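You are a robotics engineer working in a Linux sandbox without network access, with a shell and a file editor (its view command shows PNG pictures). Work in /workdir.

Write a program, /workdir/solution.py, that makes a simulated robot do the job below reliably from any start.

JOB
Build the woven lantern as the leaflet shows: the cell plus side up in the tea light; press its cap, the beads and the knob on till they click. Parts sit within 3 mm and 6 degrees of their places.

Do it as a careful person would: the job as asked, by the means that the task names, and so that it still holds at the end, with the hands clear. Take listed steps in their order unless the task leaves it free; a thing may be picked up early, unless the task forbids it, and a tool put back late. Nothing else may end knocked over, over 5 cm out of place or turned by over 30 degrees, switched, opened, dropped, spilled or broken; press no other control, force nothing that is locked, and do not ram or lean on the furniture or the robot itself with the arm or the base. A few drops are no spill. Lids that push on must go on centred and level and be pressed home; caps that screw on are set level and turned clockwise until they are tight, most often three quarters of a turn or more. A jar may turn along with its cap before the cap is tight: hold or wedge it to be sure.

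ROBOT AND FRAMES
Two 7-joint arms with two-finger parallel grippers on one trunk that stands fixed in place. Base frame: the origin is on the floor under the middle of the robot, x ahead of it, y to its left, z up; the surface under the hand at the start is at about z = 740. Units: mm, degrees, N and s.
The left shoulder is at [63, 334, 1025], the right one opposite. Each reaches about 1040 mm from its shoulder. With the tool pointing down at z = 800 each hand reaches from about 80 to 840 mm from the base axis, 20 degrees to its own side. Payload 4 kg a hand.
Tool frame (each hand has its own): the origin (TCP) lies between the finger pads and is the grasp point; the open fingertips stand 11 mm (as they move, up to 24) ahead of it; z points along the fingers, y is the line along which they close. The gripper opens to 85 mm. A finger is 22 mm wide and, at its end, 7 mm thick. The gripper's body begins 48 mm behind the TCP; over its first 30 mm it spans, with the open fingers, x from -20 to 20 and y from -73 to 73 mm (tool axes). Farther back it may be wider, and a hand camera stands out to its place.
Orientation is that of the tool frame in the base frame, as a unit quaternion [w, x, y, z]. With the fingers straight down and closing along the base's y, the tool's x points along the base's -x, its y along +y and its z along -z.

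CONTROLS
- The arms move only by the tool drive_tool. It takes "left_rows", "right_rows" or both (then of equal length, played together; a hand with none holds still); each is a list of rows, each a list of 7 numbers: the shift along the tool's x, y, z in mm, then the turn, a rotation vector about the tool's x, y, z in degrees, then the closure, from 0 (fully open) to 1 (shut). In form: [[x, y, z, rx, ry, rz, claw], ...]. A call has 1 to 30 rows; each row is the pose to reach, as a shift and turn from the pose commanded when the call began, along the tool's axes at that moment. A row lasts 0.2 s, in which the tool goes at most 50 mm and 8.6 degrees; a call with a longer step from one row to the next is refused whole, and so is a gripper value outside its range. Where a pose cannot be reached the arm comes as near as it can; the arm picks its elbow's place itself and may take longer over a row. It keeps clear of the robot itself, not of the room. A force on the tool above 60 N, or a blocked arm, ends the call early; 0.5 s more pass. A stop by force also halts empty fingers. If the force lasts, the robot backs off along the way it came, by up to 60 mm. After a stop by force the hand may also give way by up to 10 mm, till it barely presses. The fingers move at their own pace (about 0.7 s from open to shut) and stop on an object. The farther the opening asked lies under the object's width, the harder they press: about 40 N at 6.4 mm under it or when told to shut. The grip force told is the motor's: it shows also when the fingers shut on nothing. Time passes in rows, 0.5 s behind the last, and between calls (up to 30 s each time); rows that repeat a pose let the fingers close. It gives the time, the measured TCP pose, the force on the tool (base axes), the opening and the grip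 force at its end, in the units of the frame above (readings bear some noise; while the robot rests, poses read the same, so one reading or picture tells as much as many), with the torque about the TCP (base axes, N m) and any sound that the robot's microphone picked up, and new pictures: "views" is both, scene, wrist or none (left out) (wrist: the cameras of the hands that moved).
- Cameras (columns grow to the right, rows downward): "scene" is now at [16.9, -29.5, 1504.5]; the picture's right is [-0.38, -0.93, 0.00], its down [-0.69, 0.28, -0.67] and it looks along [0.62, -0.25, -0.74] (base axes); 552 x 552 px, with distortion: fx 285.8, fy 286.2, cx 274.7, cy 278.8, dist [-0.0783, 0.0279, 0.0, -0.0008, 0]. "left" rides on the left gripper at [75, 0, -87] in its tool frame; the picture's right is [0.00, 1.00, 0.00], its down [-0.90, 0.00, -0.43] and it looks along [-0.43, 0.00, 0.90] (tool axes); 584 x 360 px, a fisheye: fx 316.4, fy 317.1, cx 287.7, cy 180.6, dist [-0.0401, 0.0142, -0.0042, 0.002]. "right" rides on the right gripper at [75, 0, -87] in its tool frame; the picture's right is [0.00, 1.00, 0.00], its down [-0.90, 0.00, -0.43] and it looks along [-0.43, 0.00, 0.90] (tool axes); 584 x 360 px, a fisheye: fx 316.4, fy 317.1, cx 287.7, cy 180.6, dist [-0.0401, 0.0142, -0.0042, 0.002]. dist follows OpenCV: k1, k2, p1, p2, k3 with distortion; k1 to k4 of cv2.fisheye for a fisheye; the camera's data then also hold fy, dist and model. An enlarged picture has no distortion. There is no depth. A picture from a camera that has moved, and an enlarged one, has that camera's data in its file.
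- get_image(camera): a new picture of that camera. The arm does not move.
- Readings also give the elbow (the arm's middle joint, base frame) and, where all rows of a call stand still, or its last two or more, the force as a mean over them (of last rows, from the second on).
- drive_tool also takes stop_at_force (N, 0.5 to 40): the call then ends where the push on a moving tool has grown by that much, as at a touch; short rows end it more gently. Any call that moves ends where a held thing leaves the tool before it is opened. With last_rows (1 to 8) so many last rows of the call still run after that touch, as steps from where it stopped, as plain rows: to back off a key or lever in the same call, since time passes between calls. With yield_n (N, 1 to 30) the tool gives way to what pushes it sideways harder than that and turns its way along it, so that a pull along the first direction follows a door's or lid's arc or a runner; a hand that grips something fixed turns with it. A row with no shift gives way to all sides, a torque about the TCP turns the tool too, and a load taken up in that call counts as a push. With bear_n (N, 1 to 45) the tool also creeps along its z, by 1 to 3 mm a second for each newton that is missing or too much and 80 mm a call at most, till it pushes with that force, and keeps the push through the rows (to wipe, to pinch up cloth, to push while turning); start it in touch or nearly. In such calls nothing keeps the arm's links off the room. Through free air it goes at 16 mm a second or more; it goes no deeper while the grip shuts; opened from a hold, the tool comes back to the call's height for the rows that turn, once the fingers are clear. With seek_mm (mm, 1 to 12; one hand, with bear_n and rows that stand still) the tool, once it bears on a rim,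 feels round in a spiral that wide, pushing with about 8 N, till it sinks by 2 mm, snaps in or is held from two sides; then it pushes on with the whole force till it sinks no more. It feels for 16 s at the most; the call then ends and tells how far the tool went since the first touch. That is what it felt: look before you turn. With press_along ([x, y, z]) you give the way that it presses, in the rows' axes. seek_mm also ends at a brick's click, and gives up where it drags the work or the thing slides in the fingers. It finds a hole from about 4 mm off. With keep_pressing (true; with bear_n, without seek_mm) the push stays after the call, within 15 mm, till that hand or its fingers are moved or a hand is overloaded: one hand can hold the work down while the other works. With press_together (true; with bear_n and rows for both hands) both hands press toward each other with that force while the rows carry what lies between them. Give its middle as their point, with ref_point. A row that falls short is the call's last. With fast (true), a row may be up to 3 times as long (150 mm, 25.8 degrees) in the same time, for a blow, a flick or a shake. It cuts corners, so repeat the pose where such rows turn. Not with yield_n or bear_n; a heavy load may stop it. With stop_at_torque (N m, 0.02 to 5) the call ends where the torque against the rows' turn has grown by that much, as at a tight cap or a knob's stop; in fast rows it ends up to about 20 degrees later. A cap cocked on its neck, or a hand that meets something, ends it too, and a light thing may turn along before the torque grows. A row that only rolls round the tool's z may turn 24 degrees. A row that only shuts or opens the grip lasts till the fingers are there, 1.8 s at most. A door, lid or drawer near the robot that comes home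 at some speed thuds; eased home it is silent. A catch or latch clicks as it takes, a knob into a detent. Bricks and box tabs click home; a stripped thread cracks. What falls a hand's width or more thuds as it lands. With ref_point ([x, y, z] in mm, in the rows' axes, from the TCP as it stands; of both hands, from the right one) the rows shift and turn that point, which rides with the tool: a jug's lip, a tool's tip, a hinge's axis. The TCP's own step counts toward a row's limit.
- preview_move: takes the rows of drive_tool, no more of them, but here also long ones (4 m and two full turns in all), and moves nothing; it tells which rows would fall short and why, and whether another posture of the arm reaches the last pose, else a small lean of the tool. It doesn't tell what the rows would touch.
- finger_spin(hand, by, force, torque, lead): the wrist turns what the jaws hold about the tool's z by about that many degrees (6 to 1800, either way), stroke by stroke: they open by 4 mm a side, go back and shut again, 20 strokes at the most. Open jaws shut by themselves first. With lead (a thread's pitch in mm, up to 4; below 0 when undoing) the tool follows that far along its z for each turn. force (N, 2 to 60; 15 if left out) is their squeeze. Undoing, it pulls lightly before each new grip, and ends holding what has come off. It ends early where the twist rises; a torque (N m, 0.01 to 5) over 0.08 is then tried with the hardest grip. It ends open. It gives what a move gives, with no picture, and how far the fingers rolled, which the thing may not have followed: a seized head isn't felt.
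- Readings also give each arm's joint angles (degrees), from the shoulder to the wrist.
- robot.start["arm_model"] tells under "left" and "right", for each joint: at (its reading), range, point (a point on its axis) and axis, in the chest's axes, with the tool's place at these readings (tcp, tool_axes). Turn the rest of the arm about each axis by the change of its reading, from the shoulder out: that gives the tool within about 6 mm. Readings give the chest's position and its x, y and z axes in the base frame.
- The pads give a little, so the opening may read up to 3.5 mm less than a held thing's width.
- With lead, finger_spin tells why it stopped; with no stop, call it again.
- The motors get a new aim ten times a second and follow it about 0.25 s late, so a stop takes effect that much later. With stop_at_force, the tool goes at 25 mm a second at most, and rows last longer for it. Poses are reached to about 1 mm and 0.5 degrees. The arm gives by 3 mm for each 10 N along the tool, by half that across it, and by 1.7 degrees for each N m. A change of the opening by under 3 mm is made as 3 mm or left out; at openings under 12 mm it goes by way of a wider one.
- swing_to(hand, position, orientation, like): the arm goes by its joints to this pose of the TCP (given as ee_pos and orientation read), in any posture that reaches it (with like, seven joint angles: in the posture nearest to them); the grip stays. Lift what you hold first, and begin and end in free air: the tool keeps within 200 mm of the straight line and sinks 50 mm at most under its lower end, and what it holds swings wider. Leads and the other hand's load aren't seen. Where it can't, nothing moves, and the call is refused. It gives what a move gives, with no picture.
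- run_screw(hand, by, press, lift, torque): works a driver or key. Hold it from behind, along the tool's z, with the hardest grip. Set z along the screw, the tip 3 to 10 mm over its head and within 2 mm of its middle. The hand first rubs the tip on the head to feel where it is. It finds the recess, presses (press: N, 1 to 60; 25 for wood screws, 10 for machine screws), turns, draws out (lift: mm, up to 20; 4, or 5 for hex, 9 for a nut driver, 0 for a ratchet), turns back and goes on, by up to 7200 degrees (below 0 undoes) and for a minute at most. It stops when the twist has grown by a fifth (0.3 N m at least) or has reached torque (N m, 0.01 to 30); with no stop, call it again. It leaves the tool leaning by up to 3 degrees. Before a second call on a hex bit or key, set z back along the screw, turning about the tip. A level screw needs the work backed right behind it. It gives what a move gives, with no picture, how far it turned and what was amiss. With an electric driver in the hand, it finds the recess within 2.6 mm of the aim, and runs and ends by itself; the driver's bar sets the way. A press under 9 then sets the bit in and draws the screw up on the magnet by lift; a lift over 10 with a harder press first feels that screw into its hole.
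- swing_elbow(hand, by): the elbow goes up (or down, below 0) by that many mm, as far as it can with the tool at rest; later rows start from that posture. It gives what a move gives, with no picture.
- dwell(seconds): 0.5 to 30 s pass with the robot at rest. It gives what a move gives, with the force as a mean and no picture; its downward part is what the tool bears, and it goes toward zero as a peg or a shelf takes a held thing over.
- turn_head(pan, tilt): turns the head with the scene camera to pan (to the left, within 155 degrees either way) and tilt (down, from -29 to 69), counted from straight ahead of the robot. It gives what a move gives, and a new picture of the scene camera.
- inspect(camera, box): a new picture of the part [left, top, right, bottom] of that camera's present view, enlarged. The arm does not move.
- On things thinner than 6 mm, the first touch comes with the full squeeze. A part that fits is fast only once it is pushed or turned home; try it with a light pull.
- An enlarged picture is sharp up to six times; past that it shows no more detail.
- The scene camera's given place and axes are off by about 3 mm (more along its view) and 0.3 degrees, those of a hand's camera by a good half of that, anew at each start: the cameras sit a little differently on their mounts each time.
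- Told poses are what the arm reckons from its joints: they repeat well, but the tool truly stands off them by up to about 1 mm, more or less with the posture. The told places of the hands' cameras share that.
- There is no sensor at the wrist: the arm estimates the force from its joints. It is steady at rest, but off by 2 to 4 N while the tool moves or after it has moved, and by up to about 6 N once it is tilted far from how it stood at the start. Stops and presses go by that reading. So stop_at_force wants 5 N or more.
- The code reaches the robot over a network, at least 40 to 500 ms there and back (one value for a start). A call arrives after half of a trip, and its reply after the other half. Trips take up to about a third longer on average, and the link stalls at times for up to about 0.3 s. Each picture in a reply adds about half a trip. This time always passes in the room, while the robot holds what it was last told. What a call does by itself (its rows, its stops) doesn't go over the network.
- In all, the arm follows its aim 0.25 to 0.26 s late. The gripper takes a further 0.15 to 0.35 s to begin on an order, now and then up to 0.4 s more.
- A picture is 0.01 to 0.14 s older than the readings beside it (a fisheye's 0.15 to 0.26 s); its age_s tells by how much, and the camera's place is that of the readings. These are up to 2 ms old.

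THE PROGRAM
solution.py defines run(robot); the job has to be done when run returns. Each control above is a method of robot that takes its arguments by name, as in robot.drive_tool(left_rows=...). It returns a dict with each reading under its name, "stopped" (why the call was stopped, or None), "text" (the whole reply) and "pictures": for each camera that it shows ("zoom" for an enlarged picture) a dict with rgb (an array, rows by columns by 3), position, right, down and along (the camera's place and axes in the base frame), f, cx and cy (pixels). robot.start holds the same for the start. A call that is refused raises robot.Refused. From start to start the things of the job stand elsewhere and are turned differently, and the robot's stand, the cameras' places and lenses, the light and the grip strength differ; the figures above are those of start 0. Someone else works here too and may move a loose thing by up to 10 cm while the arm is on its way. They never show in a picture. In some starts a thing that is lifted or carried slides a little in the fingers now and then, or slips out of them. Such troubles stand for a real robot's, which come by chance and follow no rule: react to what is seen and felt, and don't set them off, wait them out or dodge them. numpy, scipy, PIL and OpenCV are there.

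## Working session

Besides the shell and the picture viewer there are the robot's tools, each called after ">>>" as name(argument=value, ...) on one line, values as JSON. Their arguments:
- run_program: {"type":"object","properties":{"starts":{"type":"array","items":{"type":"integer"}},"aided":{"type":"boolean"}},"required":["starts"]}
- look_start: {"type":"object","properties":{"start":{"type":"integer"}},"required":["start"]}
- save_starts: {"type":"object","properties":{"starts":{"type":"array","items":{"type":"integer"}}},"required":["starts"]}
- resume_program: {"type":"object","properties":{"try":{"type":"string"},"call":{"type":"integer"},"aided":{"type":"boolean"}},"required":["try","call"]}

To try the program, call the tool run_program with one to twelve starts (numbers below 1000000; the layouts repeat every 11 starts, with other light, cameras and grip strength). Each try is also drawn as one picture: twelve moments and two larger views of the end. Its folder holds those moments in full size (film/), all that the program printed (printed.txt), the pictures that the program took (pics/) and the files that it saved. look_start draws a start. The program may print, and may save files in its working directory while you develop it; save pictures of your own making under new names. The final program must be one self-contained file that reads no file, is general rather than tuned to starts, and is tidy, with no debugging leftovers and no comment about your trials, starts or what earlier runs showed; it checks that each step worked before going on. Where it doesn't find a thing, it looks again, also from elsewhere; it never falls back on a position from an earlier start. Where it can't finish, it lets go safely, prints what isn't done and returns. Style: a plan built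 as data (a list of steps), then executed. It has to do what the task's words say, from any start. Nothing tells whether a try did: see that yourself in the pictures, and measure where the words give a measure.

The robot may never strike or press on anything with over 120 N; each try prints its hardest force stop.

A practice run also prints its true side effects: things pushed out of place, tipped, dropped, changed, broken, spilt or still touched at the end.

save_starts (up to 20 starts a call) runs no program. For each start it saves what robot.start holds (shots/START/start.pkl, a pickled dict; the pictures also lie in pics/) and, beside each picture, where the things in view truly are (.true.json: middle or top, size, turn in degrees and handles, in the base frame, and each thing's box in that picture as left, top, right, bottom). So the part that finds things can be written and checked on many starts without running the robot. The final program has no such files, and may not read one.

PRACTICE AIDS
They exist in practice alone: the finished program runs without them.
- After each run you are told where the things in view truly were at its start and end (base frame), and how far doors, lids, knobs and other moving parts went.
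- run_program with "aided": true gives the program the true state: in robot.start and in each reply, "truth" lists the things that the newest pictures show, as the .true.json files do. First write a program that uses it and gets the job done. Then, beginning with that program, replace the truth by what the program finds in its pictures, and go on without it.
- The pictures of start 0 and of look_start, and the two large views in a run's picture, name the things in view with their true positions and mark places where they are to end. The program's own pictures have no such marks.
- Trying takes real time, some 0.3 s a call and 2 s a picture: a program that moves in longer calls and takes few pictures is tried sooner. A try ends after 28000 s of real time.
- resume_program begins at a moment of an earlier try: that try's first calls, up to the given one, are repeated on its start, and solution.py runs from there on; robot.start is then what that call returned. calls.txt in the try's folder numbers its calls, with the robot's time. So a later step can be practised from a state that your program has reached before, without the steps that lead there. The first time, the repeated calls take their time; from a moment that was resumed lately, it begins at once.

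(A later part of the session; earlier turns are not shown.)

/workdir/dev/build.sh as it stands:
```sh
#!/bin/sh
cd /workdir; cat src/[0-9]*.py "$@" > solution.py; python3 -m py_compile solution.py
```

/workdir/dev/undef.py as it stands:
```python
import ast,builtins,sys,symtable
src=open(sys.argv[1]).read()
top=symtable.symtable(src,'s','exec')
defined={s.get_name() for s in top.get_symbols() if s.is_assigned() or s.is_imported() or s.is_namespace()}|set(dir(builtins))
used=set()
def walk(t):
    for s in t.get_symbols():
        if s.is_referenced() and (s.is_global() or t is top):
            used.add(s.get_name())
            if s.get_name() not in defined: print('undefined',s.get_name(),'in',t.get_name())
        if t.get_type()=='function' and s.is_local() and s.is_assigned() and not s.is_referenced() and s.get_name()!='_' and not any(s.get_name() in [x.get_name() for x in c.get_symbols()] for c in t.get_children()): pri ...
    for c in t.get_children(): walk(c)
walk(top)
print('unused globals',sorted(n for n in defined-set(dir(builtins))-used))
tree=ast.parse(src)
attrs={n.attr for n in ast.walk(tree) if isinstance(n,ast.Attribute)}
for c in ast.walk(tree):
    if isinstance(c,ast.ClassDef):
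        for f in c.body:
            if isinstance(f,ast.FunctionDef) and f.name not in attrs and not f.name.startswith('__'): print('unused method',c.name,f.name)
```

```bash
cd /workdir && cat src/60_kinds.py src/62_strays.py
```

```text
# ---------------------------------------------------------------- the kinds of parts, and the plan

@dataclass(frozen=True, eq=False)
class Kind:
    """How a kind of part is handled. Lengths are in the part's own frame."""
    name: str
    shape: Shape
    width: float            # between the pads
    grips: tuple            # where the pads may meet it: point, line of closing, awkwardness
    depth: float            # how far the fingertips reach past that point
    entry: float            # from its first touch to its seat
    play: tuple = (1.0, 1.0)    # how far off along x and y it still goes in
    period: float = 0.0     # the turn after which it looks the same; 0 if it is round
    feet: tuple = ((0, 0, 0),)  # the points that have to meet their places
    drop: float = 0.0       # how far above its seat the fingers have to stop
    guided: float = 2.2     # how much higher than that it may be let go
    lift: float = 8.0       # straight up, to get it free
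    crown: tuple = ()       # the points where it may be pressed down
    push: float = 11.0      # how hard, unless it clicks
    clicks: bool = False
    reversible: bool = False    # whether it is the same upside down

    @property
    def is_ball(self):
        return bool(self.shape.balls)

    @property
    def is_card(self):
        return self.width < 5


def round_grips(z):
    return tuple(((0, 0, z), axis, 0) for axis in ring(24)[:12])


X, Y = (1, 0, 0), (0, 1, 0)
TEA_LIGHT = Kind("tea light", body_shape(), 38, round_grips(6), depth=3, entry=7, drop=4, crown=((0, 0, 14),), push=25)
CELL = Kind("cell", cell_shape(), 24.5, round_grips(3.5), depth=2, entry=3.7, drop=2.2, crown=((0, 0, 5),), push=35)
CAP = Kind("cap", cap_shape(), 38.8, round_grips(7), depth=5, entry=5, play=(0.8, 0.8), drop=1.5,
           crown=((0, 0, 11),), clicks=True)
SHADE = Kind("shade", shade_shape(), 56.6, round_grips(56), depth=12, entry=7, play=(0.8, 0.8), reversible=True)
POST = Kind("post", post_shape(), 14, tuple(((0, 0, z), axis, 88 - z) for z in (88, 55, 20) for axis in (X, Y)),
            depth=12, entry=12, period=90, feet=((0, 0, -12),), guided=7, lift=18, crown=((0, 0, 120),))
PANEL = Kind("panel", panel_shape(), 2.4,
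             tuple(((x, 0, z), Y, (x / 10) ** 2 + 10 * (abs(x) > 10) + 2 * (z - 81))
                   for z in (81, 91, 97) for x in (0, -10, 10, -22, 22, -33, 33)),
             depth=9, entry=POST_HEIGHT, play=(0.9, 0.6), period=180, feet=((-42, 0, 0), (42, 0, 0)), guided=70,
             lift=21, crown=((0, 0, 100),), reversible=True)
FRAME = Kind("frame", frame_shape(), 27,
             tuple((44.5 * out + aside * np.cross(UP, out) + 5 * UP, out, abs(aside) / 2)
                   for out in ring(4) for aside in (0, -14, 14)),
             depth=3.5, entry=18, period=90, feet=tuple((POST_SPAN * i, POST_SPAN * j, 0) for i, j in CORNERS),
             guided=9, crown=tuple(44.5 * ring(4) + FRAME_THICK * UP), reversible=True)
BEAD = Kind("bead", bead_shape(1), 18.8, round_grips(8.5), depth=6, entry=10, drop=1.5,
            crown=((0, 0, 17.4),), clicks=True)
ARCH = Kind("arch", arch_shape(), 3, (((0, 0, 44), Y, 0), ((-19, 0, 41), Y, 6), ((19, 0, 41), Y, 6)), depth=15,
            entry=7, play=(1.0, 0.4), period=180, feet=((-44, 0, -7), (44, 0, -7)), lift=21,
            crown=((-19, 0, 49), (19, 0, 49)))
ARCH_BY_ITS_LEG = replace(ARCH, width=14, depth=3, grips=tuple(
    (44 * out, out, 20) for out in ring(24)[np.ix_((1, 2, 10, 11), (0, 2, 1))]))
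KNOB = Kind("knob", bead_shape(1.31), 24.8, round_grips(11), depth=7.5, entry=9, drop=1.5,
            crown=((0, 0, 22.8),), clicks=True)


@dataclass(eq=False)
class Part:
    kind: Kind
    pose: np.ndarray
    colour: str = ""

    @property
    def thing(self):
        return self.kind.shape, self.pose

    @property
    def corners(self):
        return apply(self.pose, self.kind.shape.corners)

    @property
    def middle(self):
        return apply(self.pose, self.kind.shape.middle)

    @property
    def radius(self):
        return norm(self.corners - self.middle).max()

    @property
    def stands(self):
        return lean_of(self.pose) < 0.1

    @property
    def face(self):
        """The normal of a fallen card's upper face."""
        return self.pose[:3, 1] * np.sign(self.pose[2, 1])

    def moved_to(self, T):
        return Part(self.kind, T, self.colour)

    def upended(self):
        return self.moved_to(self.pose @ pose(self.kind.shape.corners.max(axis=0) * UP, (0, 180, 0)))

    def serves(self, step):
        return (self.kind, self.colour) == (step.kind, step.colour)


@dataclass(frozen=True)
class Step:
    name: str
    kind: Kind
    place: tuple            # x, y, z and turn, from the middle of the base's top
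    on: tuple = ()          # the parts that take it, if the base doesn't
    colour: str = ""


def post_name(i, j):
    return f"{'far' if i > 0 else 'near'} {'left' if j > 0 else 'right'} post"


DECK = POST_HEIGHT + FRAME_THICK
POST_ORDER = ((1, -1), (-1, -1), (1, 1), (-1, 1))
PLAN = [
    Step("tea light", TEA_LIGHT, (0, 0, 0, 0)),
    Step("cell", CELL, (0, 0, 10.3, 0), ("tea light",)),
    Step("cap", CAP, (0, 0, 9, 0), ("tea light",)),
    Step("shade", SHADE, (0, 0, 0, 0)),
    *[Step(post_name(i, j), POST, (POST_SPAN * i, POST_SPAN * j, 0, 0)) for i, j in POST_ORDER],
    Step("far panel", PANEL, (POST_SPAN, 0, 0, 90), (post_name(1, 1), post_name(1, -1)), "red"),
    Step("right panel", PANEL, (0, -POST_SPAN, 0, 0), (post_name(1, -1), post_name(-1, -1)), "blue"),
    Step("left panel", PANEL, (0, POST_SPAN, 0, 0), (post_name(1, 1), post_name(-1, 1)), "blue"),
    Step("near panel", PANEL, (-POST_SPAN, 0, 0, 90), (post_name(-1, 1), post_name(-1, -1)), "red"),
    Step("frame", FRAME, (0, 0, POST_HEIGHT, 0), tuple(post_name(i, j) for i, j in CORNERS)),
    *[Step("bead on the " + post_name(i, j), BEAD, (POST_SPAN * i, POST_SPAN * j, DECK, 0), ("frame",))
      for i, j in POST_ORDER],
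    Step("red arch", ARCH, (0, 0, DECK, 0), ("frame",), "red"),
    Step("blue arch", ARCH, (0, 0, DECK, 90), ("frame",), "blue"),
    Step("knob", KNOB, (0, 0, DECK + ARCH_RADIUS, 0), ("blue arch",)),
]
STEPS = {step.name: step for step in PLAN}

# ---------------------------------------------------------------- finding a part that has fallen, however it lies

WHITE = ("white", "pale")
MATERIALS = {"tea light": WHITE, "cell": ("grey", *WHITE), "cap": WHITE, "shade": ("straw", *WHITE), "post": ("wood",),
             "frame": ("wood",), "bead": ("gold",), "knob": ("red",)}


def changes(view, earlier):
    """How much each pixel differs from an earlier picture from that place."""
    ahead = apply(view.camera, 400 * UP)
    slide = np.column_stack([np.eye(2), view.project(ahead) - earlier.project(ahead)])
    now, then = (np.log(cv2.GaussianBlur(rgb.astype(np.float32), (0, 0), 0.8) + 25)
                 for rgb in (view.rgb, cv2.warpAffine(earlier.rgb, slide, earlier.rgb.shape[1::-1])))
    then += np.median(now - then, axis=(0, 1))
    gap = np.max([np.maximum(a - cv2.dilate(b, None), cv2.erode(b, None) - a) for a, b in ((now, then), (then, now))],
                 axis=(0, 3))
    return cv2.morphologyEx(cv2.dilate(ramp(gap, 0.05, 0.13), None), cv2.MORPH_CLOSE, np.ones((11, 11)))


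def silhouettes(view, things):
    mask = np.zeros(view.rgb.shape[:2], np.float32)
    for shape, T in things:
        for hull in shape.hulls:
            cv2.fillConvexPoly(mask, cv2.convexHull(view.project(apply(T, hull)).astype(np.int32)), 1)
    return mask


class Evidence:
    """For the room above the table: how well a survey's pictures allow that a part's material is there."""

    CELL = 3.0

    def __init__(self, survey, part, known, table, changed):
        self.origin = np.array([survey.xs[0], survey.ys[0], table - 6])
        size = (np.array([np.ptp(survey.xs), np.ptp(survey.ys), 200]) / self.CELL).astype(int)
        self.masks = []
        for view, colours, new in zip(survey.views, survey.colours, changed):
            material = np.max([colours[name] for name in MATERIALS.get(part.kind.name, [part.colour])], axis=0)
            weave = np.ones((13, 13) if part.kind is PANEL else (5, 5))
            material = cv2.morphologyEx(material, cv2.MORPH_CLOSE, weave) * survey.unhidden * new / 255
            self.masks.append((view, material, np.maximum(1 - survey.unhidden, silhouettes(view, known))))
        self.grid, length = np.zeros(size, np.float32), 2 * part.radius + 5
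        for level in range(2, size[2]):
            cells, likely = self.allowed(np.indices((*size[:2], 1)).reshape(3, -1).T + (0, 0, level))
            points = self.origin + self.CELL * cells
            room = clearance(points, known, length)
            self.grid[tuple(cells.T)] = likely * (room > 0) * (np.minimum(room, points[:, 2] - table) < length)

    def allowed(self, cells):
        """Those cells that no picture rules out, and how clearly the best three pictures show the material there."""
        least, seen = np.ones(len(cells)), np.zeros((3, len(cells)))
        for view, material, covered in self.masks:
            pixels = view.project(self.origin + self.CELL * cells)[:, ::-1].round()
            pixels = tuple(np.clip(pixels, 0, np.array(covered.shape) - 1).astype(int).T)
            seen = np.sort([*seen, material[pixels] * (1 - 0.4 * covered[pixels])], axis=0)[1:]
            least = np.minimum(least, np.maximum(material[pixels], covered[pixels]))
            cells, seen, least = cells[least > 0.05], seen[:, least > 0.05], least[least > 0.05]
        likely = least * seen.mean(axis=0)
        return cells[likely > 0.05], likely[likely > 0.05]

    def at(self, places, turns, probes, blur):
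        """The evidence at these probe points, for each of many poses."""
        grid, found = gaussian_filter(self.grid, blur), []
        for some in np.array_split(np.arange(len(places)), 30):
            points = (places[some] - self.origin)[:, None] + probes @ turns[some].as_matrix().transpose(0, 2, 1)
            found.append(map_coordinates(grid, np.moveaxis(points, -1, 0) / self.CELL, order=1))
        return np.vstack(found)


def likely_poses(evidence, shape):
    """Poses in which the shape is filled with its material and has none around it, as (score, pose), the best first."""
    cloud = RANDOM.uniform(shape.corners.min(axis=0) - 8, shape.corners.max(axis=0) + 8, (20000, 3))
    gap, middle = shape.distance(cloud), shape.middle
    probes = np.vstack([cloud[gap < 0][:70], cloud[(gap > 4) & (gap < 8)][:70]]) - middle

    def scores(places, turns, blur):
        inside, around = evidence.at(places, turns, probes, blur).reshape(-1, 2, 70).mean(axis=2).T
        sunk = turns.as_matrix()[:, 2] @ probes[:70].T < evidence.origin[2] + 3 - places[:, 2:]
        return inside - 0.8 * around - 2 * sunk.mean(axis=1)

    count, cells = 60000, np.argwhere(evidence.grid >= 0.4 * evidence.grid.max())
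    angles = RANDOM.uniform(0, 360, (count, 3))
    angles[::2, :2] = 90 * (angles[::2, :2] // 90)
    turns = Rotation.from_euler("zxz", angles, degrees=True)
    places = evidence.origin + evidence.CELL * RANDOM.choice(cells, count)
    places -= turns.apply(RANDOM.choice(probes[:70], count))
    order = np.argsort(-scores(places, turns, 1.0))
    best = order[np.sort(np.unique(places[order] // 12, axis=0, return_index=True)[1])[:120]]
    for step in np.geomspace(6, 0.7, 16):
        parents = np.repeat(best, 50)
        change = step * RANDOM.normal(size=(len(parents), 6)) * (np.arange(len(parents)) % 50 / 50)[:, None]
        places = places[parents] + change[:, :3]
        turns = Rotation.from_rotvec(change[:, 3:] / probes.std()) * turns[parents]
        merit = scores(places, turns, step / 6)
        best = merit.reshape(-1, 50).argmax(axis=1) + 50 * np.arange(len(best))
    found = []
    for k in best[np.argsort(-merit[best])]:
        if all(norm(places[k] - apply(T, middle)) > np.median(norm(probes)) + 5 for _, T in found):
            found.append((merit[k], pose(places[k], turns[k].as_rotvec(degrees=True)) @ pose(-middle)))
    return found


def turned_about_middle(shape, T, turn):
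    return T @ pose(shape.middle, turn) @ pose(-shape.middle)


def how_it_lies(kind, guess, views, others):
    """Try every way up at about this pose; gives the pose that the pictures bear out best, and how well."""
    shape = kind.shape
    if kind.period:
        starts = [turned_about_middle(shape, guess, (0, 180 * (k % 2), 0)) for k in range(36)]
        starts = [turned_about_middle(shape, T, k // 2 * np.array([0, 90 * (kind is PANEL), 25 * (kind is POST)]))
                  for k, T in enumerate(starts)]
        starts = [pose(RANDOM.normal(0, k / 5, 3)) @ turned_about_middle(shape, T, RANDOM.normal(0, k / 4, 3))
                  for k, T in enumerate(starts)]
        spread = (3, 3, 3, 4, 4, 12 if kind is POST else 4)
    else:
        turns = [(0, 0, 0), (180, 0, 0)] + [lean * axis for lean in (30, 60, 90, 120, 150) for axis in ring(12)]
        starts = [pose(apply(guess, shape.middle), turn) @ pose(-shape.middle) for turn in turns]
        spread = (3, 3, 3, 7, 7, 0)

    def refined(T, share):
        T, quality = fit(shape, T, np.multiply(spread, share), views, others, T @ pose(shape.middle))
        return (quality - 0.35) * sum(len(visible_edges(shape, T, view, others)[0]) for view in views), quality, T

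    tries = sorted((refined(T, 1) for T in starts), key=lambda t: -t[0])
    tries += [refined(T, share) for _, _, T in tries[:3] for share in (1, 0.4)]
    _, quality, T = max(tries, key=lambda t: t[0])
    return T, quality


def is_credible(part, views, others, bench):
    """Whether enough of the part is in sight, and it rests on the table or on these things without sinking in."""
    points = np.vstack([part.corners, apply(part.pose, part.kind.shape.points)])
    shown, whole = (sum(len(visible_edges(*part.thing, view, things)[0]) for view in views) for things in (others, ()))
    height = points[:, 2].min() - bench.table
    supports = [thing for thing in others if thing[0] not in dict(bench.bounds)]
    borne = height < 25 or clearance(points, supports).min() < 4
    sunk = height < -4 or (part.kind.name in LOOKS and clearance(points, others).min() < -4)
    note('  credible', shown, whole, clearance(points, others).min().round(1), height.round(1), borne)  #DEV
    return shown > 0.35 * whole and borne and not sunk


def facing(part, view):
    return part.pose[:3, 2] @ unit(view.eye - part.middle)


def face_of(cell, views):
    """What the cell shows on the side that is taken for its top: "plus", "blank", or None if it is no cell."""
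    rings = apply(cell.pose, [radius * ring(48) + 5 * UP for radius in (2.8, 3.3, 3.8, 4.3, 7.5)])
    crosses, dots, best = [], [], max(facing(cell, view) for view in views)
    for view in (view for view in views if facing(cell, view) > best - 0.15):
        tones = 20 + sample(view.rgb, view.project(rings)).mean(axis=2)
        waves = np.abs(np.fft.rfft(tones[:-1].mean(axis=0)))
        crosses.append(waves[4] / waves[0] / max(best, 0.3))
        dots.append(abs(tones[:-1].mean() / tones[-1].mean() - 1))
    note('  plus', np.round(crosses, 2).tolist(), np.round(dots, 2).tolist())  #DEV
    return "plus" if np.median(crosses) > 0.065 else "blank" if np.median(dots) < 0.1 else None


def looks_right(part, views, others):
    """Whether a cell shows its plus, and a card its colour all along its outline."""
    if not part.colour:
        return part.kind is not CELL or face_of(part, views[:1]) == "plus"
    shares = []
    for view in views:
        coloured = cv2.dilate(colour_maps(view.rgb, np.full(3, 70))[part.colour], np.ones((9, 9)))
        pixels = view.project(apply(part.pose, visible_edges(*part.thing, view, others)[0])).astype(int)
        shares += list(coloured[pixels[:, 1], pixels[:, 0]] / 255)
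    note('  colour', np.mean(shares).round(2))  #DEV
    return np.mean(shares) > 0.5


def at_rest(part, views, table):
    """The part, with its measured pose set right by what is known of how such a thing can lie; or None."""
    kind = part.kind
    if kind.reversible or kind is CELL:
        part = max(part, part.upended(), key=lambda guise: max(facing(guise, view) for view in views))
    face = face_of(part, views) if kind is CELL else "any"
    if lean_of(part.pose) < (35 if kind.is_ball else 2.5 if kind.period else 5):
        part = part.moved_to(pose(part.middle - kind.shape.middle, (0, 0, yaw_of(part.pose))))
    if face == "blank":
        part = part.upended()
    gap = part.corners[:, 2].min() - table
    return part.moved_to(shift(z=-gap * (gap < 2.5)) @ part.pose) if face else None
```

```bash
cd /workdir && cat src/40_hand.py && cat dev/hooks.py && cat dev/t_scoop.py && cat dev/x_slip.py
```

```text
# ---------------------------------------------------------------- the hands

WIDEST = 85.0
PLAY, RELEASE = 13.0, 10.0     # how much wider than a part the fingers open, to take it and to let it go
CAMERA_AT = np.array([75.0, 0.0, -87.0])
CAMERA_ALONG = np.array([-0.432, 0.0, 0.902])
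WRIST_BEHIND, WRIST_NEAREST = 310.0, 250.0
UPPER_ARM, FOREARM, ARM_LENGTH = 421.0, 314.0, 724.0


def tool(position, yaw=180.0, tilt=0.0):
    """A tool pose, fingers down. At yaw 180 the camera is on the far side; tilt swings the fingers toward it."""
    return pose(position, (0, 0, yaw)) @ turned(y=180 + tilt)


def swing_of(T):
    """The rotation vector that swings the fingers from straight down to the way they point at T."""
    return unit(np.cross(T[:3, 2], UP)) * (180 - lean_of(T))


def heading(T):
    """The yaw of a tool pose, counted the way that the right wrist can turn."""
    return (yaw_of(pose(turn=-swing_of(T)) @ T) + 200) % 360 - 20


def under_way(A, B, share):
    """A tool pose between two others that asks no more of the wrist than they do."""
    position, swing, yaw = ((1 - share) * a + share * b for a, b in
                            ((A[:3, 3], B[:3, 3]), (swing_of(A), swing_of(B)), (heading(A), heading(B))))
    return pose(position, swing) @ tool((0, 0, 0), yaw)


def looking_at(point, distance, yaw=180.0, tilt=0.0):
    """The tool pose that has this point in the middle of the hand camera's picture."""
    return tool(point, yaw, tilt) @ pose(-CAMERA_AT - distance * CAMERA_ALONG)


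def way_out(T):
    """The steepest way up along the faces of the pads."""
    return unit(UP - T[2, 1] * T[:3, 1])


def fingertips(width):
    """How far the fingertips stand ahead of the TCP at this opening."""
    return float(np.sqrt(57.1 ** 2 - (width / 2 - 5.5) ** 2)) - 32.6


def gripper_solids(width):
    """The corners of the convex pieces of the fingers, the gripper's body with the wrist, and the camera."""
    tip, gap = fingertips(width), width / 2
    boxes = [((-40, 40), (-43, 43), (-330, -100)), ((-20, 20), (-30, 30), (-100, -48)),
             ((60, 100), (-17, 17), (-120, -84)), ((-54, -30), (-17, 17), (-122, -84))]
    links = ((gap + 1, tip - 37), (gap + 29, tip - 44), (gap + 33, tip - 50), (63 + gap / 3, -62), (40, -95), (3, -80))
    solids = [[68 * unit(way) - WRIST_BEHIND * UP for way in product((-1, 0, 1), repeat=3) if any(way)]]
    for s in (-1, 1):
        boxes += [((-11, 11), (s * gap, s * (gap + 7)), (tip - 38, tip)),
                  ((-8, 8), (s * (gap + 6), s * (gap + 14)), (tip - 40, tip - 6))]
        solids.append([(x, s * y, z) for x in (-19, 19) for y, z in links])
    return [np.array(corners, float) for corners in solids + [list(product(*box)) for box in boxes]]


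@lru_cache(maxsize=None)
def gripper_shape(width):
    shape = Shape()
    for corners in gripper_solids(width):
        shape.solid(corners)
    return shape


@lru_cache(maxsize=None)
def gripper_skin(width):
    """Points on the outside of the gripper and the wrist, in the tool frame."""
    clouds = []
    for corners in gripper_solids(width):
        pitch = 3.0 if corners[:, 2].max() > 0 else 7.0 if corners[:, 2].min() > -200 else 14.0
        for a, b, c in corners[ConvexHull(corners).simplices]:
            u, v = np.meshgrid(*[np.linspace(0, 1, int(norm(end - a) / pitch) + 2) for end in (b, c)])
            u, v = u[u + v < 1.001, None], v[u + v < 1.001, None]
            clouds.append(a + u * (b - a) + v * (c - a))
    return np.unique(np.vstack(clouds).round(1), axis=0)


def between_pads(width):
    """Points that fill the room between the fingertips, in the tool frame."""
    return list(product((-10, 0, 10), np.arange(-width / 2, width / 2, 1.5), fingertips(width) - np.array([0, 10])))


class Hand:
    """One arm with its gripper and camera, moved by poses in the base frame."""

    def __init__(self, robot, side):
        self.robot, self.side = robot, side
        start = robot.start
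        self.shoulder = np.add(start["chest position"], start["arm_model"][side]["point"][1])
        self.mount = np.eye(4)
        self.clicks, self.remaining = 0, []
        self.read(start)
        self.aim = self.pose
        self.opening = min(self.width, WIDEST)
        self.lens = View(start["pictures"][side])
        self.camera_on_tool = inv(self.pose) @ self.lens.told

    @property
    def thing(self):
        return gripper_shape(self.width), self.pose

    def read(self, reply):
        w, x, y, z = reply[self.side + "_orientation"]
        self.pose = pose(reply[self.side + "_ee_pos"], Rotation.from_quat([x, y, z, w]).as_rotvec(degrees=True))
        self.force = np.array(reply[self.side + "_contact_force"], float)
        self.width = reply[self.side + "_width"]
        self.squeeze = reply[self.side + "_gripper_force"]
        self.joints = np.array(reply[self.side + "_joint angles"], float)
        self.stopped = reply["stopped"] or ("out of reach" if "out of reach" in reply["text"] else None)
        self.clicks += "snap" in str(reply.get("heard"))
        devread(self, reply)  #DEV

    def drive(self, poses, **options):
        """Run one call through these poses."""
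        claw = float(np.clip(1 - self.opening / WIDEST, 0, 1))
        steps = [inv(self.aim) @ T for T in poses]
        rows = [[*map(float, step[:3, 3]), *map(float, turn_of(step)), claw] for step in steps]
        self.read(self.robot.drive_tool(**{self.side + "_rows": rows}, **options))
        off = norm(self.pose[:3, 3] - poses[-1][:3, 3]) + norm(turn_of(inv(self.pose) @ poses[-1]))
        pushed = norm(self.force) > 5
        if self.stopped or "bear_n" in options or (off > 3.5 and not pushed):
            self.aim = self.pose
        else:
            self.aim = poses[-1] if pushed else between(poses[-1], self.pose, 0.4)

    def move(self, *waypoints, step=40.0, **options):
        """Go straight from waypoint to waypoint, by at most step mm a row. False if something stopped it."""
        poses, here = [], self.aim
        for goal in waypoints:
            count = int(np.ceil(max(norm(goal[:3, 3] - here[:3, 3]) / step, norm(turn_of(inv(here) @ goal)) / 8, 1)))
            poses += [between(here, goal, (k + 1) / count) for k in range(count)]
            here = goal
        while poses:
            rows, poses = poses[:29], poses[29:]
            self.drive(rows + rows[-1:], **options)
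            gaps = [norm(T[:3, 3] - self.aim[:3, 3]) + norm(turn_of(inv(T) @ self.aim)) for T in rows]
            if self.stopped or (poses and gaps[-1] > 4):
                self.remaining = rows[int(np.argmin(gaps)):] + poses
                return False
            if poses:
                self.aim = rows[-1]
        return True

    def settle(self, goal, points=((0, 0, 20),), within=(0.6, 0.6, 0.7), axes=np.eye(3)):
        """Approach the goal anew, which beats the arm's dead band, until these points of the tool frame are there."""
        for _ in range(5):
            off = (apply(self.pose, points) - apply(goal, points)) @ axes
            if self.stopped or (np.abs(off) < within).all():
                return
            self.drive([shift(0, 1.5, 3) @ goal] * 2 + [goal] * 2)
        note('   unsettled', off.round(2).tolist())  #DEV

    def swing_to(self, goal, **options):
        """Go by the joints, where a straight way fails. It needs much free room."""
        x, y, z, w = map(float, Rotation.from_matrix(goal[:3, :3]).as_quat())
        try:
            self.read(self.robot.swing_to(hand=self.side, position=goal[:3, 3].tolist(), orientation=[w, x, y, z],
                                          **options))
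        except self.robot.Refused as refusal:
            raise Trouble(f"the {self.side} arm is stuck") from refusal
        self.aim = self.pose

    def raise_elbow(self):
        if abs(self.joints[2]) > 30:
            self.read(self.robot.swing_elbow(hand=self.side, by=200))
            self.aim, self.stopped = self.pose, None
            note('   elbow', self.joints)  #DEV

    def spare_reach(self, T):
        return ARM_LENGTH - norm(apply(T, (0, 0, -WRIST_BEHIND)) - self.shoulder)

    def posture(self, T):
        """The right arm's joint angles at this pose, with its elbow up."""
        span = apply(T, (0, 0, -WRIST_BEHIND)) - self.shoulder
        length = np.clip(norm(span), WRIST_NEAREST, ARM_LENGTH)
        pan, lean, rise, bend = np.degrees([
            np.arctan2(span[1], span[0]), np.arccos(unit(span)[2]),
            np.arccos((UPPER_ARM ** 2 + length ** 2 - FOREARM ** 2) / (2 * UPPER_ARM * length)),
            np.arccos((length ** 2 - UPPER_ARM ** 2 - FOREARM ** 2) / (2 * UPPER_ARM * FOREARM))])
        W = turned(y=rise - lean - bend) @ turned(z=-pan) @ T
        twist, roll = -np.degrees([np.arctan2(W[1, 2], W[0, 2]), np.arctan2(-W[2, 1], W[2, 0])])
        level = heading(T) - 180 - pan
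        return np.array([pan, lean - rise, 0, bend, twist, lean_of(W), level + wrap(roll - level)])

    def can_take_up(self, T):
        """Whether the arm gets to this pose with its wrist clear of the trunk and no joint near its end."""
        wrist = apply(T, (0, 0, -WRIST_BEHIND))
        if self.spare_reach(T) < 0 or norm((wrist - self.shoulder)[:2]) < WRIST_NEAREST or norm(wrist[:2]) < 340:
            return False
        twist, pitch, roll = self.posture(T)[4:]
        return wrist[1] < 60 and abs(twist) < 115 and 15 < pitch < 110 and abs(roll) < 150 and 10 < heading(T) < 330

    def within_reach(self, T):
        """T, shifted at the same height if it lies too far from the shoulder or too close to it."""
        outward = (apply(T, (0, 0, -WRIST_BEHIND)) - self.shoulder) * (1, 1, 0)
        T = pose(max(0, WRIST_NEAREST + 1 - norm(outward)) * unit(outward)) @ T
        for _ in range(int(norm(outward) / 2)):
            if self.spare_reach(T) >= 0:
                break
            T = pose(-2 * unit(outward)) @ T
        return T

    def grip(self, opening):
        self.opening = opening
        self.drive([self.aim] * 3)
        if self.stopped:
            self.drive([self.aim] * 3)

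    def grip_gently(self, width):
        """Grip a frail thing no harder than it takes. The fingers heed only large changes, so they start afresh."""
        self.grip(width - 3)
        for under in (4, 5):
            if self.squeeze < 4:
                self.grip(width + PLAY)
                self.grip(width - under)

    def grips(self, width):
        """Whether the fingers press on something that may be this wide."""
        return self.width > width / 2 and self.squeeze > 1.5

    def picture(self):
        return View(self.robot.get_image(camera=self.side)["pictures"][self.side], self.mount)

    def enlarged(self, points, margin=10.0):
        """An enlarged picture that shows these points and margin mm around them."""
        self.lens.camera = self.pose @ self.camera_on_tool @ self.mount
        points = np.atleast_2d(points)
        size = np.array(self.lens.rgb.shape[1::-1])
        pixels = np.clip(self.lens.project(points), 0, size)
        low, high = pixels.min(axis=0), pixels.max(axis=0)
        half = max(48, (high - low).max() / 2 + margin * self.lens.focal[0] / norm(points - self.lens.eye).min())
        middle = np.clip((low + high) / 2, np.minimum(half, size / 2), size - np.minimum(half, size / 2))
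        box = np.concatenate([np.maximum(middle - half, 0), np.minimum(middle + half, size)])
        reply = self.robot.inspect(camera=self.side, box=[int(round(v)) for v in box])
        return View(reply["pictures"]["zoom"], self.mount, [self.thing])




import pickle as _pk, os as _os, time as _tm
from PIL import Image as _Im
np.set_printoptions(precision=2, suppress=True, linewidth=200)
_S = dict(n=0, t=0, calls=0)
RESUME = None
ONLY = None
def p6(T): return np.r_[T[:3, 3], turn_of(T)].round(2)
def note(*a):
    with open('log.txt', 'a') as f: print('%4d %4.0f' % (_S['calls'], _S['t']), *a, file=f)
def devread(hand, reply):
    _S['t'] = reply['time']; _S['j'] = reply[hand.side + '_joint angles']
    for l in reply['text'].split('\n'):
        if not l.startswith(('time', 'left_', 'right_', 'chest', 'head pan', 'right joints allow', 'left joints allow')):
            note('    >', l[:60] if 'changed by as much' in l else l[:300])
def show(tag, views, items, others=()):
    ims = []
    for view in views:
        im = view.rgb.copy()
        for shape, T in items:
            p, t = visible_edges(shape, T, view, others)
            if not len(p): continue
            ok = agreement(view, apply(T, p), t @ T[:3, :3].T)
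            for (u, v), k in zip(view.project(apply(T, p)), ok):
                cv2.circle(im, (int(u * 16), int(v * 16)), 14, (0, 255, 0) if k else (255, 0, 255), -1, cv2.LINE_AA, 4)
        c = np.zeros((584, 584, 3), 'u1'); c[:im.shape[0], :im.shape[1]] = im[:584, :584]
        ims.append(c)
    _S['n'] += 1
    name = 'o%03d_%s' % (_S['n'], tag.replace(' ', '_'))
    _Im.fromarray(np.hstack(ims)).save(name + '.jpg', quality=90)
def _mk(cls, d):
    o = cls.__new__(cls); o.__dict__.update(d); return o
class _P(_pk.Pickler):
    def persistent_id(self, o):
        if isinstance(o, (Kind, Shape, type)):
            for k, v in globals().items():
                if v is o and (not isinstance(o, type) or o.__module__ == Kind.__module__): return ('g', k)
        if type(o).__name__ == '_Counted': return ('robot',)
        if isinstance(o, View): return ('view', {k: v for k, v in o.__dict__.items() if k != '_slopes'})
        if isinstance(o, Survey):
            if not hasattr(o, '_name'):
                o._name = 'sv%d.pkl' % _S['calls']
            if not _os.path.exists(o._name):
                with open(o._name, 'wb') as f: _P(f).dump((o.views, o.unhidden, (o.xs[0] - 160, o.ys[0] + 580)))
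            return ('survey', o._name)
class _U(_pk.Unpickler):
    def persistent_load(self, p):
        if p[0] == 'g': return globals()[p[1]]
        if p[0] == 'robot': return _S.get('robot')
        if p[0] == 'view': return _mk(View, dict({'fingers': []}, **p[1], _slopes={}))
        return Survey(*_U(open(_S['folder'] + '/' + p[1], 'rb')).load())
def checkpoint(b, step):
    name = step if isinstance(step, str) else 'ck%d' % PLAN.index(step)
    with open(name + '.pkl', 'wb') as f: _P(f).dump((b, _S['calls']))
def restore(robot, folder, k):
    _S['robot'], _S['folder'] = robot, folder
    b, _S['calls'] = _U(open(f'{folder}/{k if isinstance(k, str) else "ck%d" % k}.pkl', 'rb')).load()
    return b
class _Counted:
    def __init__(self, robot): self._r = robot
    def __getattr__(self, name):
        v = getattr(self._r, name)
        if name in ('start', 'Refused'): return v
        def call(**k):
            _S['calls'] += 1
            r = v(**k)
            if name == 'drive_tool':
                side = 'right' if 'right_rows' in k else 'left'
                with open('moves.txt', 'a') as f: print(_S['calls'], side[0], len(k[side + '_rows']), np.round(k[side + '_rows'][-1], 2).tolist(), {a: b for a, b in k.items() if 'rows' not in a}, r[side + '_ee_pos'], r[side + '_contact_force'], r[side + '_width'], r[side + '_joint angles'], file=f)
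            return r
        return call
_run0, _init0, _prepare0, _carry0 = globals().get('run'), Builder.__init__, Builder.prepare, Builder.carry_out
def run(robot):
    import traceback
    if RESUME:
        Builder.__init__ = lambda self, robot: self.__dict__.update(restore(robot, *RESUME).__dict__)
        Builder.prepare = lambda self: None
    Builder.carry_out = lambda self, s: _carry0(self, s) if s.name not in self.bench.built and (not ONLY or PLAN.index(s) in ONLY) else None
    if ONLY: Builder.look_over = lambda self: None
    try: _run0(_Counted(robot))
    except Exception as e: note('CRASH', traceback.format_exc()); print('CRASH', repr(e))
exec(open('/workdir/dev/core.py').read())
def trial(k,name,T,show=False):
    b=ck('/workdir/runs/044_start62',k); step=PLAN[k]; bench,hand=b.bench,b.hand
    old=bench.candidates(step,hand.shoulder)[0]; bench.forget(old)
    card=old.moved_to(T(old.pose[:3,3]*(1,1,0)+(0,0,bench.table))); bench.stock.append(card)
    def later(held): return choose_seat(hand,bench,step,held,card)[0]
    t=time.time(); print('==',k,name,card.middle.round())
    h=choose_hold(hand,bench,card,later)
    if h: print('   own clearance',clearance(apply(h.pose,gripper_skin(h.opening)),[card.thing]).min().round(1),'steep %.0f'%(lean_of(h.pose)-90))
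    else:
        touch,steps=choose_shove(hand,bench,card)
        if touch is None: print('   no shove')
    print('   %.1f s'%(time.time()-t))
def lean(a,z=21.5,dx=0,dy=0,yaw=0): return lambda p: pose(p+(dx,dy,z))@turned(z=yaw)@turned(y=a)@turned(z=90)
if __name__=='__main__':
  for k in (8,9,10): trial(k,'tent',lean(27,19.5)); trial(k,'steep',lean(10,dx=28))
  trial(8,'on arch',lean(-46)); trial(9,'on arch',lean(-66)); trial(9,'on arch shoved',lean(-56,dx=-28))
  for k in (10,11):
    trial(k,'flat',lean(-90,22.2)); trial(k,'flat out',lean(-90,22.2,dy=44)); trial(k,'flat out turned',lean(-90,22.2,dy=55,yaw=20));trial(k,'flat out turned',lean(-90,22.2,dy=14,yaw=-20))
  trial(11,'off the end',lean(104,25))
import json as _js
_NAMES = {'tea light': 'tea light body', 'cell': 'coin cell', 'cap': 'flame cap', 'shade': 'shade', 'post': 'post', 'panel': 'woven panel', 'frame': 'frame', 'bead': 'bead', 'arch': 'card arch', 'knob': 'knob'}
DROPS = {'panel': .5}; ONLY = list(range(4, 12))
def _things(r):
    t = r.get('truth') or []; return t['things'] if isinstance(t, dict) else t
_seen = {}
def _picture(self):
    r = self.robot.get_image(camera=self.side)
    for x in _things(r): _seen[x['name'], tuple(x['centre'])] = x
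    return View(r['pictures'][self.side], self.mount)
Hand.picture = _picture
_put0, _drive0, _search0 = Builder.put, Hand.drive, Builder.search_for
_done = set()
def _put(self, step, seat):
    if 'rnd' not in _S: _S['rnd'] = np.random.default_rng(int(abs(self.hand.pose[:3, 3]).sum() * 10))
    if step.name not in _done and _S['rnd'].random() < DROPS.get(step.name, DROPS.get(step.kind.name, 0)): _S['drop'] = self.held.kind.width
    _done.add(step.name)
    return _put0(self, step, seat)
def _drive(self, poses, **o):
    if self.side == 'right' and 'drop' in _S:
        w = _S.pop('drop'); poses = poses[:24]; k = _S['rnd'].integers(0, max(len(poses) - 6, 1)); poses = poses[:k + 5]; poses += poses[-1:] * 3
        rows = [[*map(float, p6(inv(self.aim) @ T)), 1 - (self.opening if i < k else min(85, w + 6)) / 85] for i, T in enumerate(poses)]
        note('DROP row', k); self.read(self.robot.drive_tool(right_rows=rows)); self.aim = self.pose; self.stopped = 'the held thing left the tool'
        return
    _drive0(self, poses, **o)
def _search(self, lost, **k):
    _seen.clear(); t = _tm.process_time()
    found = _search0(self, lost, **k)
    c = [x for x in _seen.values() if (lost.colour + ' ' + _NAMES[lost.kind.name]).strip() in x['name'] and 'rack' not in x['name'] and not (lost.kind in (POST, PANEL) and x['tilt'] < 3)]
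    note('TRUE', [(x['centre'], x['tilt']) for x in c], 'FOUND', [(p.middle.round(), round(lean_of(p.pose))) for p in found], 'cpu %.0f' % (_tm.process_time() - t))
    _js.dump(c, open('true%d.json' % _S['calls'], 'w'))
    return found
Builder.put, Hand.drive, Builder.search_for = _put, _drive, _search
```

```bash
cd /workdir && timeout 500 python3 dev/t_scoop.py 2>&1 | tail -70
```

```text
== 8 tent [ 641. -629.  804.]
  shove [ 630. -629.  782.] [[2.0, -0.0, 4.0], [22.0, -0.0, 4.0]] yaw 180 tilt 30 cost 19.5
   55.4 s
== 8 steep [ 655. -629.  810.]
  hold [ 646.5  -628.7   761.59    7.85    7.85   89.75] yaw 91 tilt 10 roll 10 cost 54.5 w 15 [10.  0. 97.] in plane 10
   own clearance 6.5 steep 76
   5.2 s
== 9 tent [ 687. -629.  804.]
  shove [ 676. -629.  782.] [[2.0, -0.0, 4.0], [22.0, -0.0, 4.0]] yaw 180 tilt 45 cost 18.3
   36.3 s
== 9 steep [ 701. -629.  810.]
  hold [ 692.5  -628.7   761.59    7.85    7.85   89.75] yaw 90 tilt -0 roll -5 cost 91.6 w 13 [ 0. -0. 97.] in plane 0
   own clearance 2.9 steep 85
   15.1 s
== 10 tent [ 733. -629.  804.]
  shove [ 722. -629.  782.] [[2.0, -0.0, 4.0], [22.0, -0.0, 4.0]] yaw 180 tilt 45 cost 18.3
   32.9 s
== 10 steep [ 747. -629.  810.]
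  hold [ 738.5  -628.7   761.59    7.85    7.85   89.75] yaw 90 tilt -0 roll -10 cost 91.9 w 14 [-0. -0. 97.] in plane 0
   own clearance 2.9 steep 80
   8.0 s
== 8 on arch [ 583. -629.  796.]
  hold [ 618.5  -628.7   761.59  -35.95  -35.95   84.69] yaw 90 tilt 0 roll -46 cost 37.2 w 15 [-0.  0. 81.] in plane 0
   own clearance 6.5 steep 44
   1.8 s
== 9 on arch [ 619. -629.  782.]
  shove [ 649. -629.  768.] [[-28.0, 0.0, 0.0]] yaw 180 tilt -0 cost 8.9
   22.8 s
== 9 on arch shoved [ 595. -629.  789.]
  hold [ 636.5  -628.7   761.59  -43.66  -43.66   82.11] yaw 90 tilt -0 roll -46 cost 74.1 w 13 [ 0.  0. 91.] in plane 0
   own clearance 3.1 steep 44
   3.5 s
== 10 flat [ 661. -629.  762.]
  shove [ 661. -629.  762.] [[0.0, 44.0, 0.0]] yaw 210 tilt -0 cost 7.6
   5.6 s
== 10 flat out [ 661. -585.  762.]
  hold [ 710.5  -584.7   762.29  -69.28  -69.28   69.28] yaw 90 tilt -0 roll -25 cost 172.0 w 48 [33. -0. 91.] in plane 0
   own clearance 3.2 steep 65
   5.0 s
== 10 flat out turned [ 664. -591.  762.]
  shove [ 664. -591.  762.] [[0.0, 14.0, 0.0]] yaw 240 tilt -0 cost 7.6
   6.4 s
== 10 flat out turned [ 664. -598.  762.]
  hold [ 710.5  -614.7   762.29  -77.6   -54.34   54.34] yaw 85 tilt -0 roll -25 cost 174.4 w 55 [33.  0. 91.] in plane 15
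   own clearance 3.1 steep 65
   4.3 s
== 11 flat [ 707. -629.  762.]
  shove [ 707. -629.  762.] [[0.0, 44.0, 0.0]] yaw 210 tilt -0 cost 7.6
   5.8 s
== 11 flat out [ 707. -585.  762.]
  hold [ 756.5  -584.7   762.29  -69.28  -69.28   69.28] yaw 90 tilt -0 roll -25 cost 172.7 w 48 [33. -0. 91.] in plane 0
   own clearance 3.2 steep 65
   5.6 s
== 11 flat out turned [ 710. -591.  762.]
  shove [ 710. -591.  762.] [[0.0, 14.0, 0.0]] yaw 240 tilt -0 cost 7.6
   5.9 s
== 11 flat out turned [ 710. -598.  762.]
  hold [ 756.5  -614.7   762.29  -77.6   -54.34   54.34] yaw 85 tilt -0 roll -25 cost 175.6 w 55 [33.  0. 91.] in plane 15
   own clearance 3.1 steep 65
   5.2 s
== 11 off the end [ 805. -629.  753.]
  shove [ 837. -629.  745.] [[-28.0, -0.0, 0.0]] yaw 180 tilt 30 cost 22.8
   9.2 s
```

```bash
cd /workdir && cp -r src /tmp/src_v9_wip && dev/build.sh dev/hooks.py && python3 dev/undef.py solution.py | grep -v "unused local"; wc -l solution.py
```

```text
unused globals ['BEAD', '_init0', '_prepare0', '_tm', 'run']
unused method _P persistent_id
unused method _U persistent_load
2251 solution.py
```

>>> run_program(starts=[200,201,203])

```text
start 200: the program ran to its end; ended at 850 s after 530 calls; force stops 0; side effects: none; picture: runs/049_start200/film.png
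truly, at the start (base frame, mm): tea light body middle [484.0, -157.0, 747.0], turned 40.0 degrees; coin cell middle [520.0, -227.0, 756.0], turned -90.0 degrees; paper shade middle [426.0, -375.0, 775.0], turned 24.0 degrees; grooved post middle [718.0, -141.0, 812.0], turned -90.0 degrees; grooved post middle [772.0, -141.0, 812.0], turned -90.0 degrees; grooved post middle [718.0, -195.0, 812.0], turned -90.0 degrees; grooved post middle [772.0, -195.0, 812.0], turned -90.0 degrees; red woven panel middle [616.0, -627.0, 795.0], turned -90.0 degrees; blue woven panel middle [662.0, -628.0, 795.0], turned -90.0 degrees; red woven panel middle [754.0, -627.0, 795.0], turned -90.0 degrees; blue woven panel middle [708.0, -627.0, 795.0], turned -90.0 degrees; top frame middle [777.0, -398.0, 744.0], turned -87.0 degrees; red card arch middle [525.0, -627.0, 774.0], turned -90.0 degrees; blue card arch middle [571.0, -627.0, 778.0], turned -90.0 degrees; flame cap middle [642.0, -211.0, 755.0], turned 73.0 degrees; gold bead middle [466.0, -277.0, 749.0], turned -25.0 degrees
truly, at the end (base frame, mm): tea light body middle [625.0, -418.0, 773.0], turned 43.0 degrees; coin cell middle [626.0, -418.0, 778.0], turned -89.0 degrees; paper shade middle [626.0, -418.0, 801.0], turned 39.0 degrees; grooved post middle [580.0, -464.0, 820.0], turned -90.0 degrees; grooved post middle [580.0, -372.0, 820.0], turned 180.0 degrees; grooved post middle [672.0, -464.0, 820.0], turned -90.0 degrees; grooved post middle [672.0, -372.0, 820.0], turned -90.0 degrees; red woven panel middle [672.0, -418.0, 816.0], turned -90.0 degrees; blue woven panel middle [626.0, -463.0, 816.0], turned 0.0 degrees; red woven panel middle [580.0, -418.0, 816.0], turned -90.0 degrees; blue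 woven panel middle [626.0, -372.0, 816.0], turned 0.0 degrees; top frame middle [626.0, -418.0, 872.0], turned -90.0 degrees; red card arch middle [626.0, -418.0, 898.0], turned 0.0 degrees; blue card arch middle [626.0, -418.0, 903.0], turned 90.0 degrees; flame cap middle [625.0, -418.0, 790.0], turned 102.0 degrees; gold bead middle [672.0, -464.0, 885.0], turned -24.0 degrees
The lantern is built.

start 201: the program ran to its end; ended at 899 s after 566 calls; force stops 0; side effects: none; picture: runs/049_start201/film.png
truly, at the start (base frame, mm): tea light body middle [572.0, -309.0, 747.0], turned -95.0 degrees; coin cell middle [520.0, -227.0, 756.0], turned -90.0 degrees; paper shade middle [640.0, -211.0, 775.0], turned -71.0 degrees; grooved post middle [718.0, -140.0, 812.0], turned -90.0 degrees; grooved post middle [772.0, -140.0, 812.0], turned -90.0 degrees; grooved post middle [718.0, -194.0, 812.0], turned -90.0 degrees; grooved post middle [772.0, -194.0, 812.0], turned -90.0 degrees; red woven panel middle [617.0, -627.0, 795.0], turned -90.0 degrees; blue woven panel middle [663.0, -627.0, 795.0], turned -90.0 degrees; red woven panel middle [755.0, -627.0, 795.0], turned -90.0 degrees; blue woven panel middle [709.0, -627.0, 795.0], turned -90.0 degrees; top frame middle [755.0, -481.0, 744.0], turned 161.0 degrees; red card arch middle [525.0, -627.0, 774.0], turned -90.0 degrees; blue card arch middle [571.0, -627.0, 778.0], turned -90.0 degrees; flame cap middle [489.0, -165.0, 755.0], turned 83.0 degrees; gold bead middle [493.0, -373.0, 749.0], turned -122.0 degrees
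truly, at the end (base frame, mm): tea light body middle [625.0, -417.0, 773.0], turned -47.0 degrees; coin cell middle [626.0, -417.0, 778.0], turned 30.0 degrees; paper shade middle [625.0, -417.0, 801.0], turned -28.0 degrees; grooved post middle [580.0, -463.0, 820.0], turned -90.0 degrees; grooved post middle [580.0, -371.0, 820.0], turned 180.0 degrees; grooved post middle [672.0, -463.0, 820.0], turned -90.0 degrees; grooved post middle [672.0, -371.0, 820.0], turned -90.0 degrees; red woven panel middle [672.0, -417.0, 816.0], turned -91.0 degrees; blue woven panel middle [627.0, -462.0, 816.0], turned 0.0 degrees; red woven panel middle [580.0, -417.0, 816.0], turned -90.0 degrees; blue woven panel middle [627.0, -371.0, 816.0], turned 0.0 degrees; top frame middle [626.0, -417.0, 872.0], turned -180.0 degrees; red card arch middle [626.0, -417.0, 898.0], turned 0.0 degrees; blue card arch middle [626.0, -416.0, 903.0], turned 90.0 degrees; flame cap middle [625.0, -417.0, 790.0], turned 81.0 degrees; gold bead middle [580.0, -463.0, 885.0], turned -160.0 degrees
The lantern is built.

start 203: the program ran to its end; ended at 879 s after 532 calls; force stops 0; side effects: none; picture: runs/049_start203/film.png
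truly, at the start (base frame, mm): tea light body middle [702.0, -305.0, 747.0], turned 15.0 degrees; coin cell middle [520.0, -227.0, 756.0], turned -90.0 degrees; paper shade middle [343.0, -356.0, 775.0], turned 143.0 degrees; grooved post middle [718.0, -141.0, 812.0], turned -90.0 degrees; grooved post middle [772.0, -141.0, 812.0], turned -90.0 degrees; grooved post middle [718.0, -195.0, 812.0], turned -90.0 degrees; grooved post middle [772.0, -195.0, 812.0], turned -90.0 degrees; red woven panel middle [616.0, -627.0, 795.0], turned -90.0 degrees; blue woven panel middle [662.0, -628.0, 795.0], turned -90.0 degrees; red woven panel middle [754.0, -627.0, 795.0], turned -90.0 degrees; blue woven panel middle [708.0, -627.0, 795.0], turned -90.0 degrees; top frame middle [775.0, -404.0, 744.0], turned -87.0 degrees; red card arch middle [525.0, -627.0, 774.0], turned -90.0 degrees; blue card arch middle [571.0, -627.0, 778.0], turned -90.0 degrees; flame cap middle [493.0, -292.0, 755.0], turned 167.0 degrees; gold bead middle [486.0, -509.0, 749.0], turned -125.0 degrees
truly, at the end (base frame, mm): tea light body middle [626.0, -418.0, 773.0], turned 30.0 degrees; coin cell middle [627.0, -417.0, 778.0], turned -90.0 degrees; paper shade middle [626.0, -418.0, 801.0], turned 142.0 degrees; grooved post middle [579.0, -463.0, 820.0], turned -90.0 degrees; grooved post middle [580.0, -371.0, 820.0], turned 180.0 degrees; grooved post middle [671.0, -464.0, 820.0], turned -90.0 degrees; grooved post middle [672.0, -372.0, 820.0], turned 90.0 degrees; red woven panel middle [672.0, -418.0, 816.0], turned -90.0 degrees; blue woven panel middle [626.0, -464.0, 816.0], turned 0.0 degrees; red woven panel middle [580.0, -418.0, 816.0], turned -90.0 degrees; blue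 woven panel middle [626.0, -372.0, 816.0], turned 0.0 degrees; top frame middle [625.0, -417.0, 872.0], turned -90.0 degrees; red card arch middle [626.0, -417.0, 898.0], turned 0.0 degrees; blue card arch middle [626.0, -417.0, 903.0], turned -90.0 degrees; flame cap middle [626.0, -418.0, 790.0], turned 168.0 degrees; gold bead middle [580.0, -371.0, 885.0], turned -125.0 degrees
The lantern is built.
```

```bash
cd /workdir; for s in 200 201 203; do echo == $s; grep -n -E "TROUBLE|left the tool|slid|STOPPED" runs/049_start$s/log.txt | head; grep "held change" runs/049_start$s/log.txt | awk '{print}' | python3 -c "
import sys,re
for l in sys.stdin:
    v=[float(x) for x in re.findall(r'-?\d+\.?\d*',l.split('change')[1])]
    if max(map(abs,v[:6]))>2.5 or v[6]<0.6: print(l.rstrip())
"; done
```

```text
== 200
 359  581   held change [ 0.07  0.38  0.04 -0.    0.    0.  ] 0.59 w 17.6
 406  655   held change [ 0.22  0.32 -0.4   0.    0.   -0.  ] 0.58 w 17.6
== 201
 519  824   held change [ 0.61  0.56 12.12 -0.14 -0.13  0.12] 0.83 w 2.6
== 203
 277  468   held change [ 0.15 -0.03  4.56  0.11  0.02  0.08] 0.91 w 2.3
 483  800   held change [-0.27 -0.57  1.    0.27  3.79 -0.17] 0.79 w 2.7
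```

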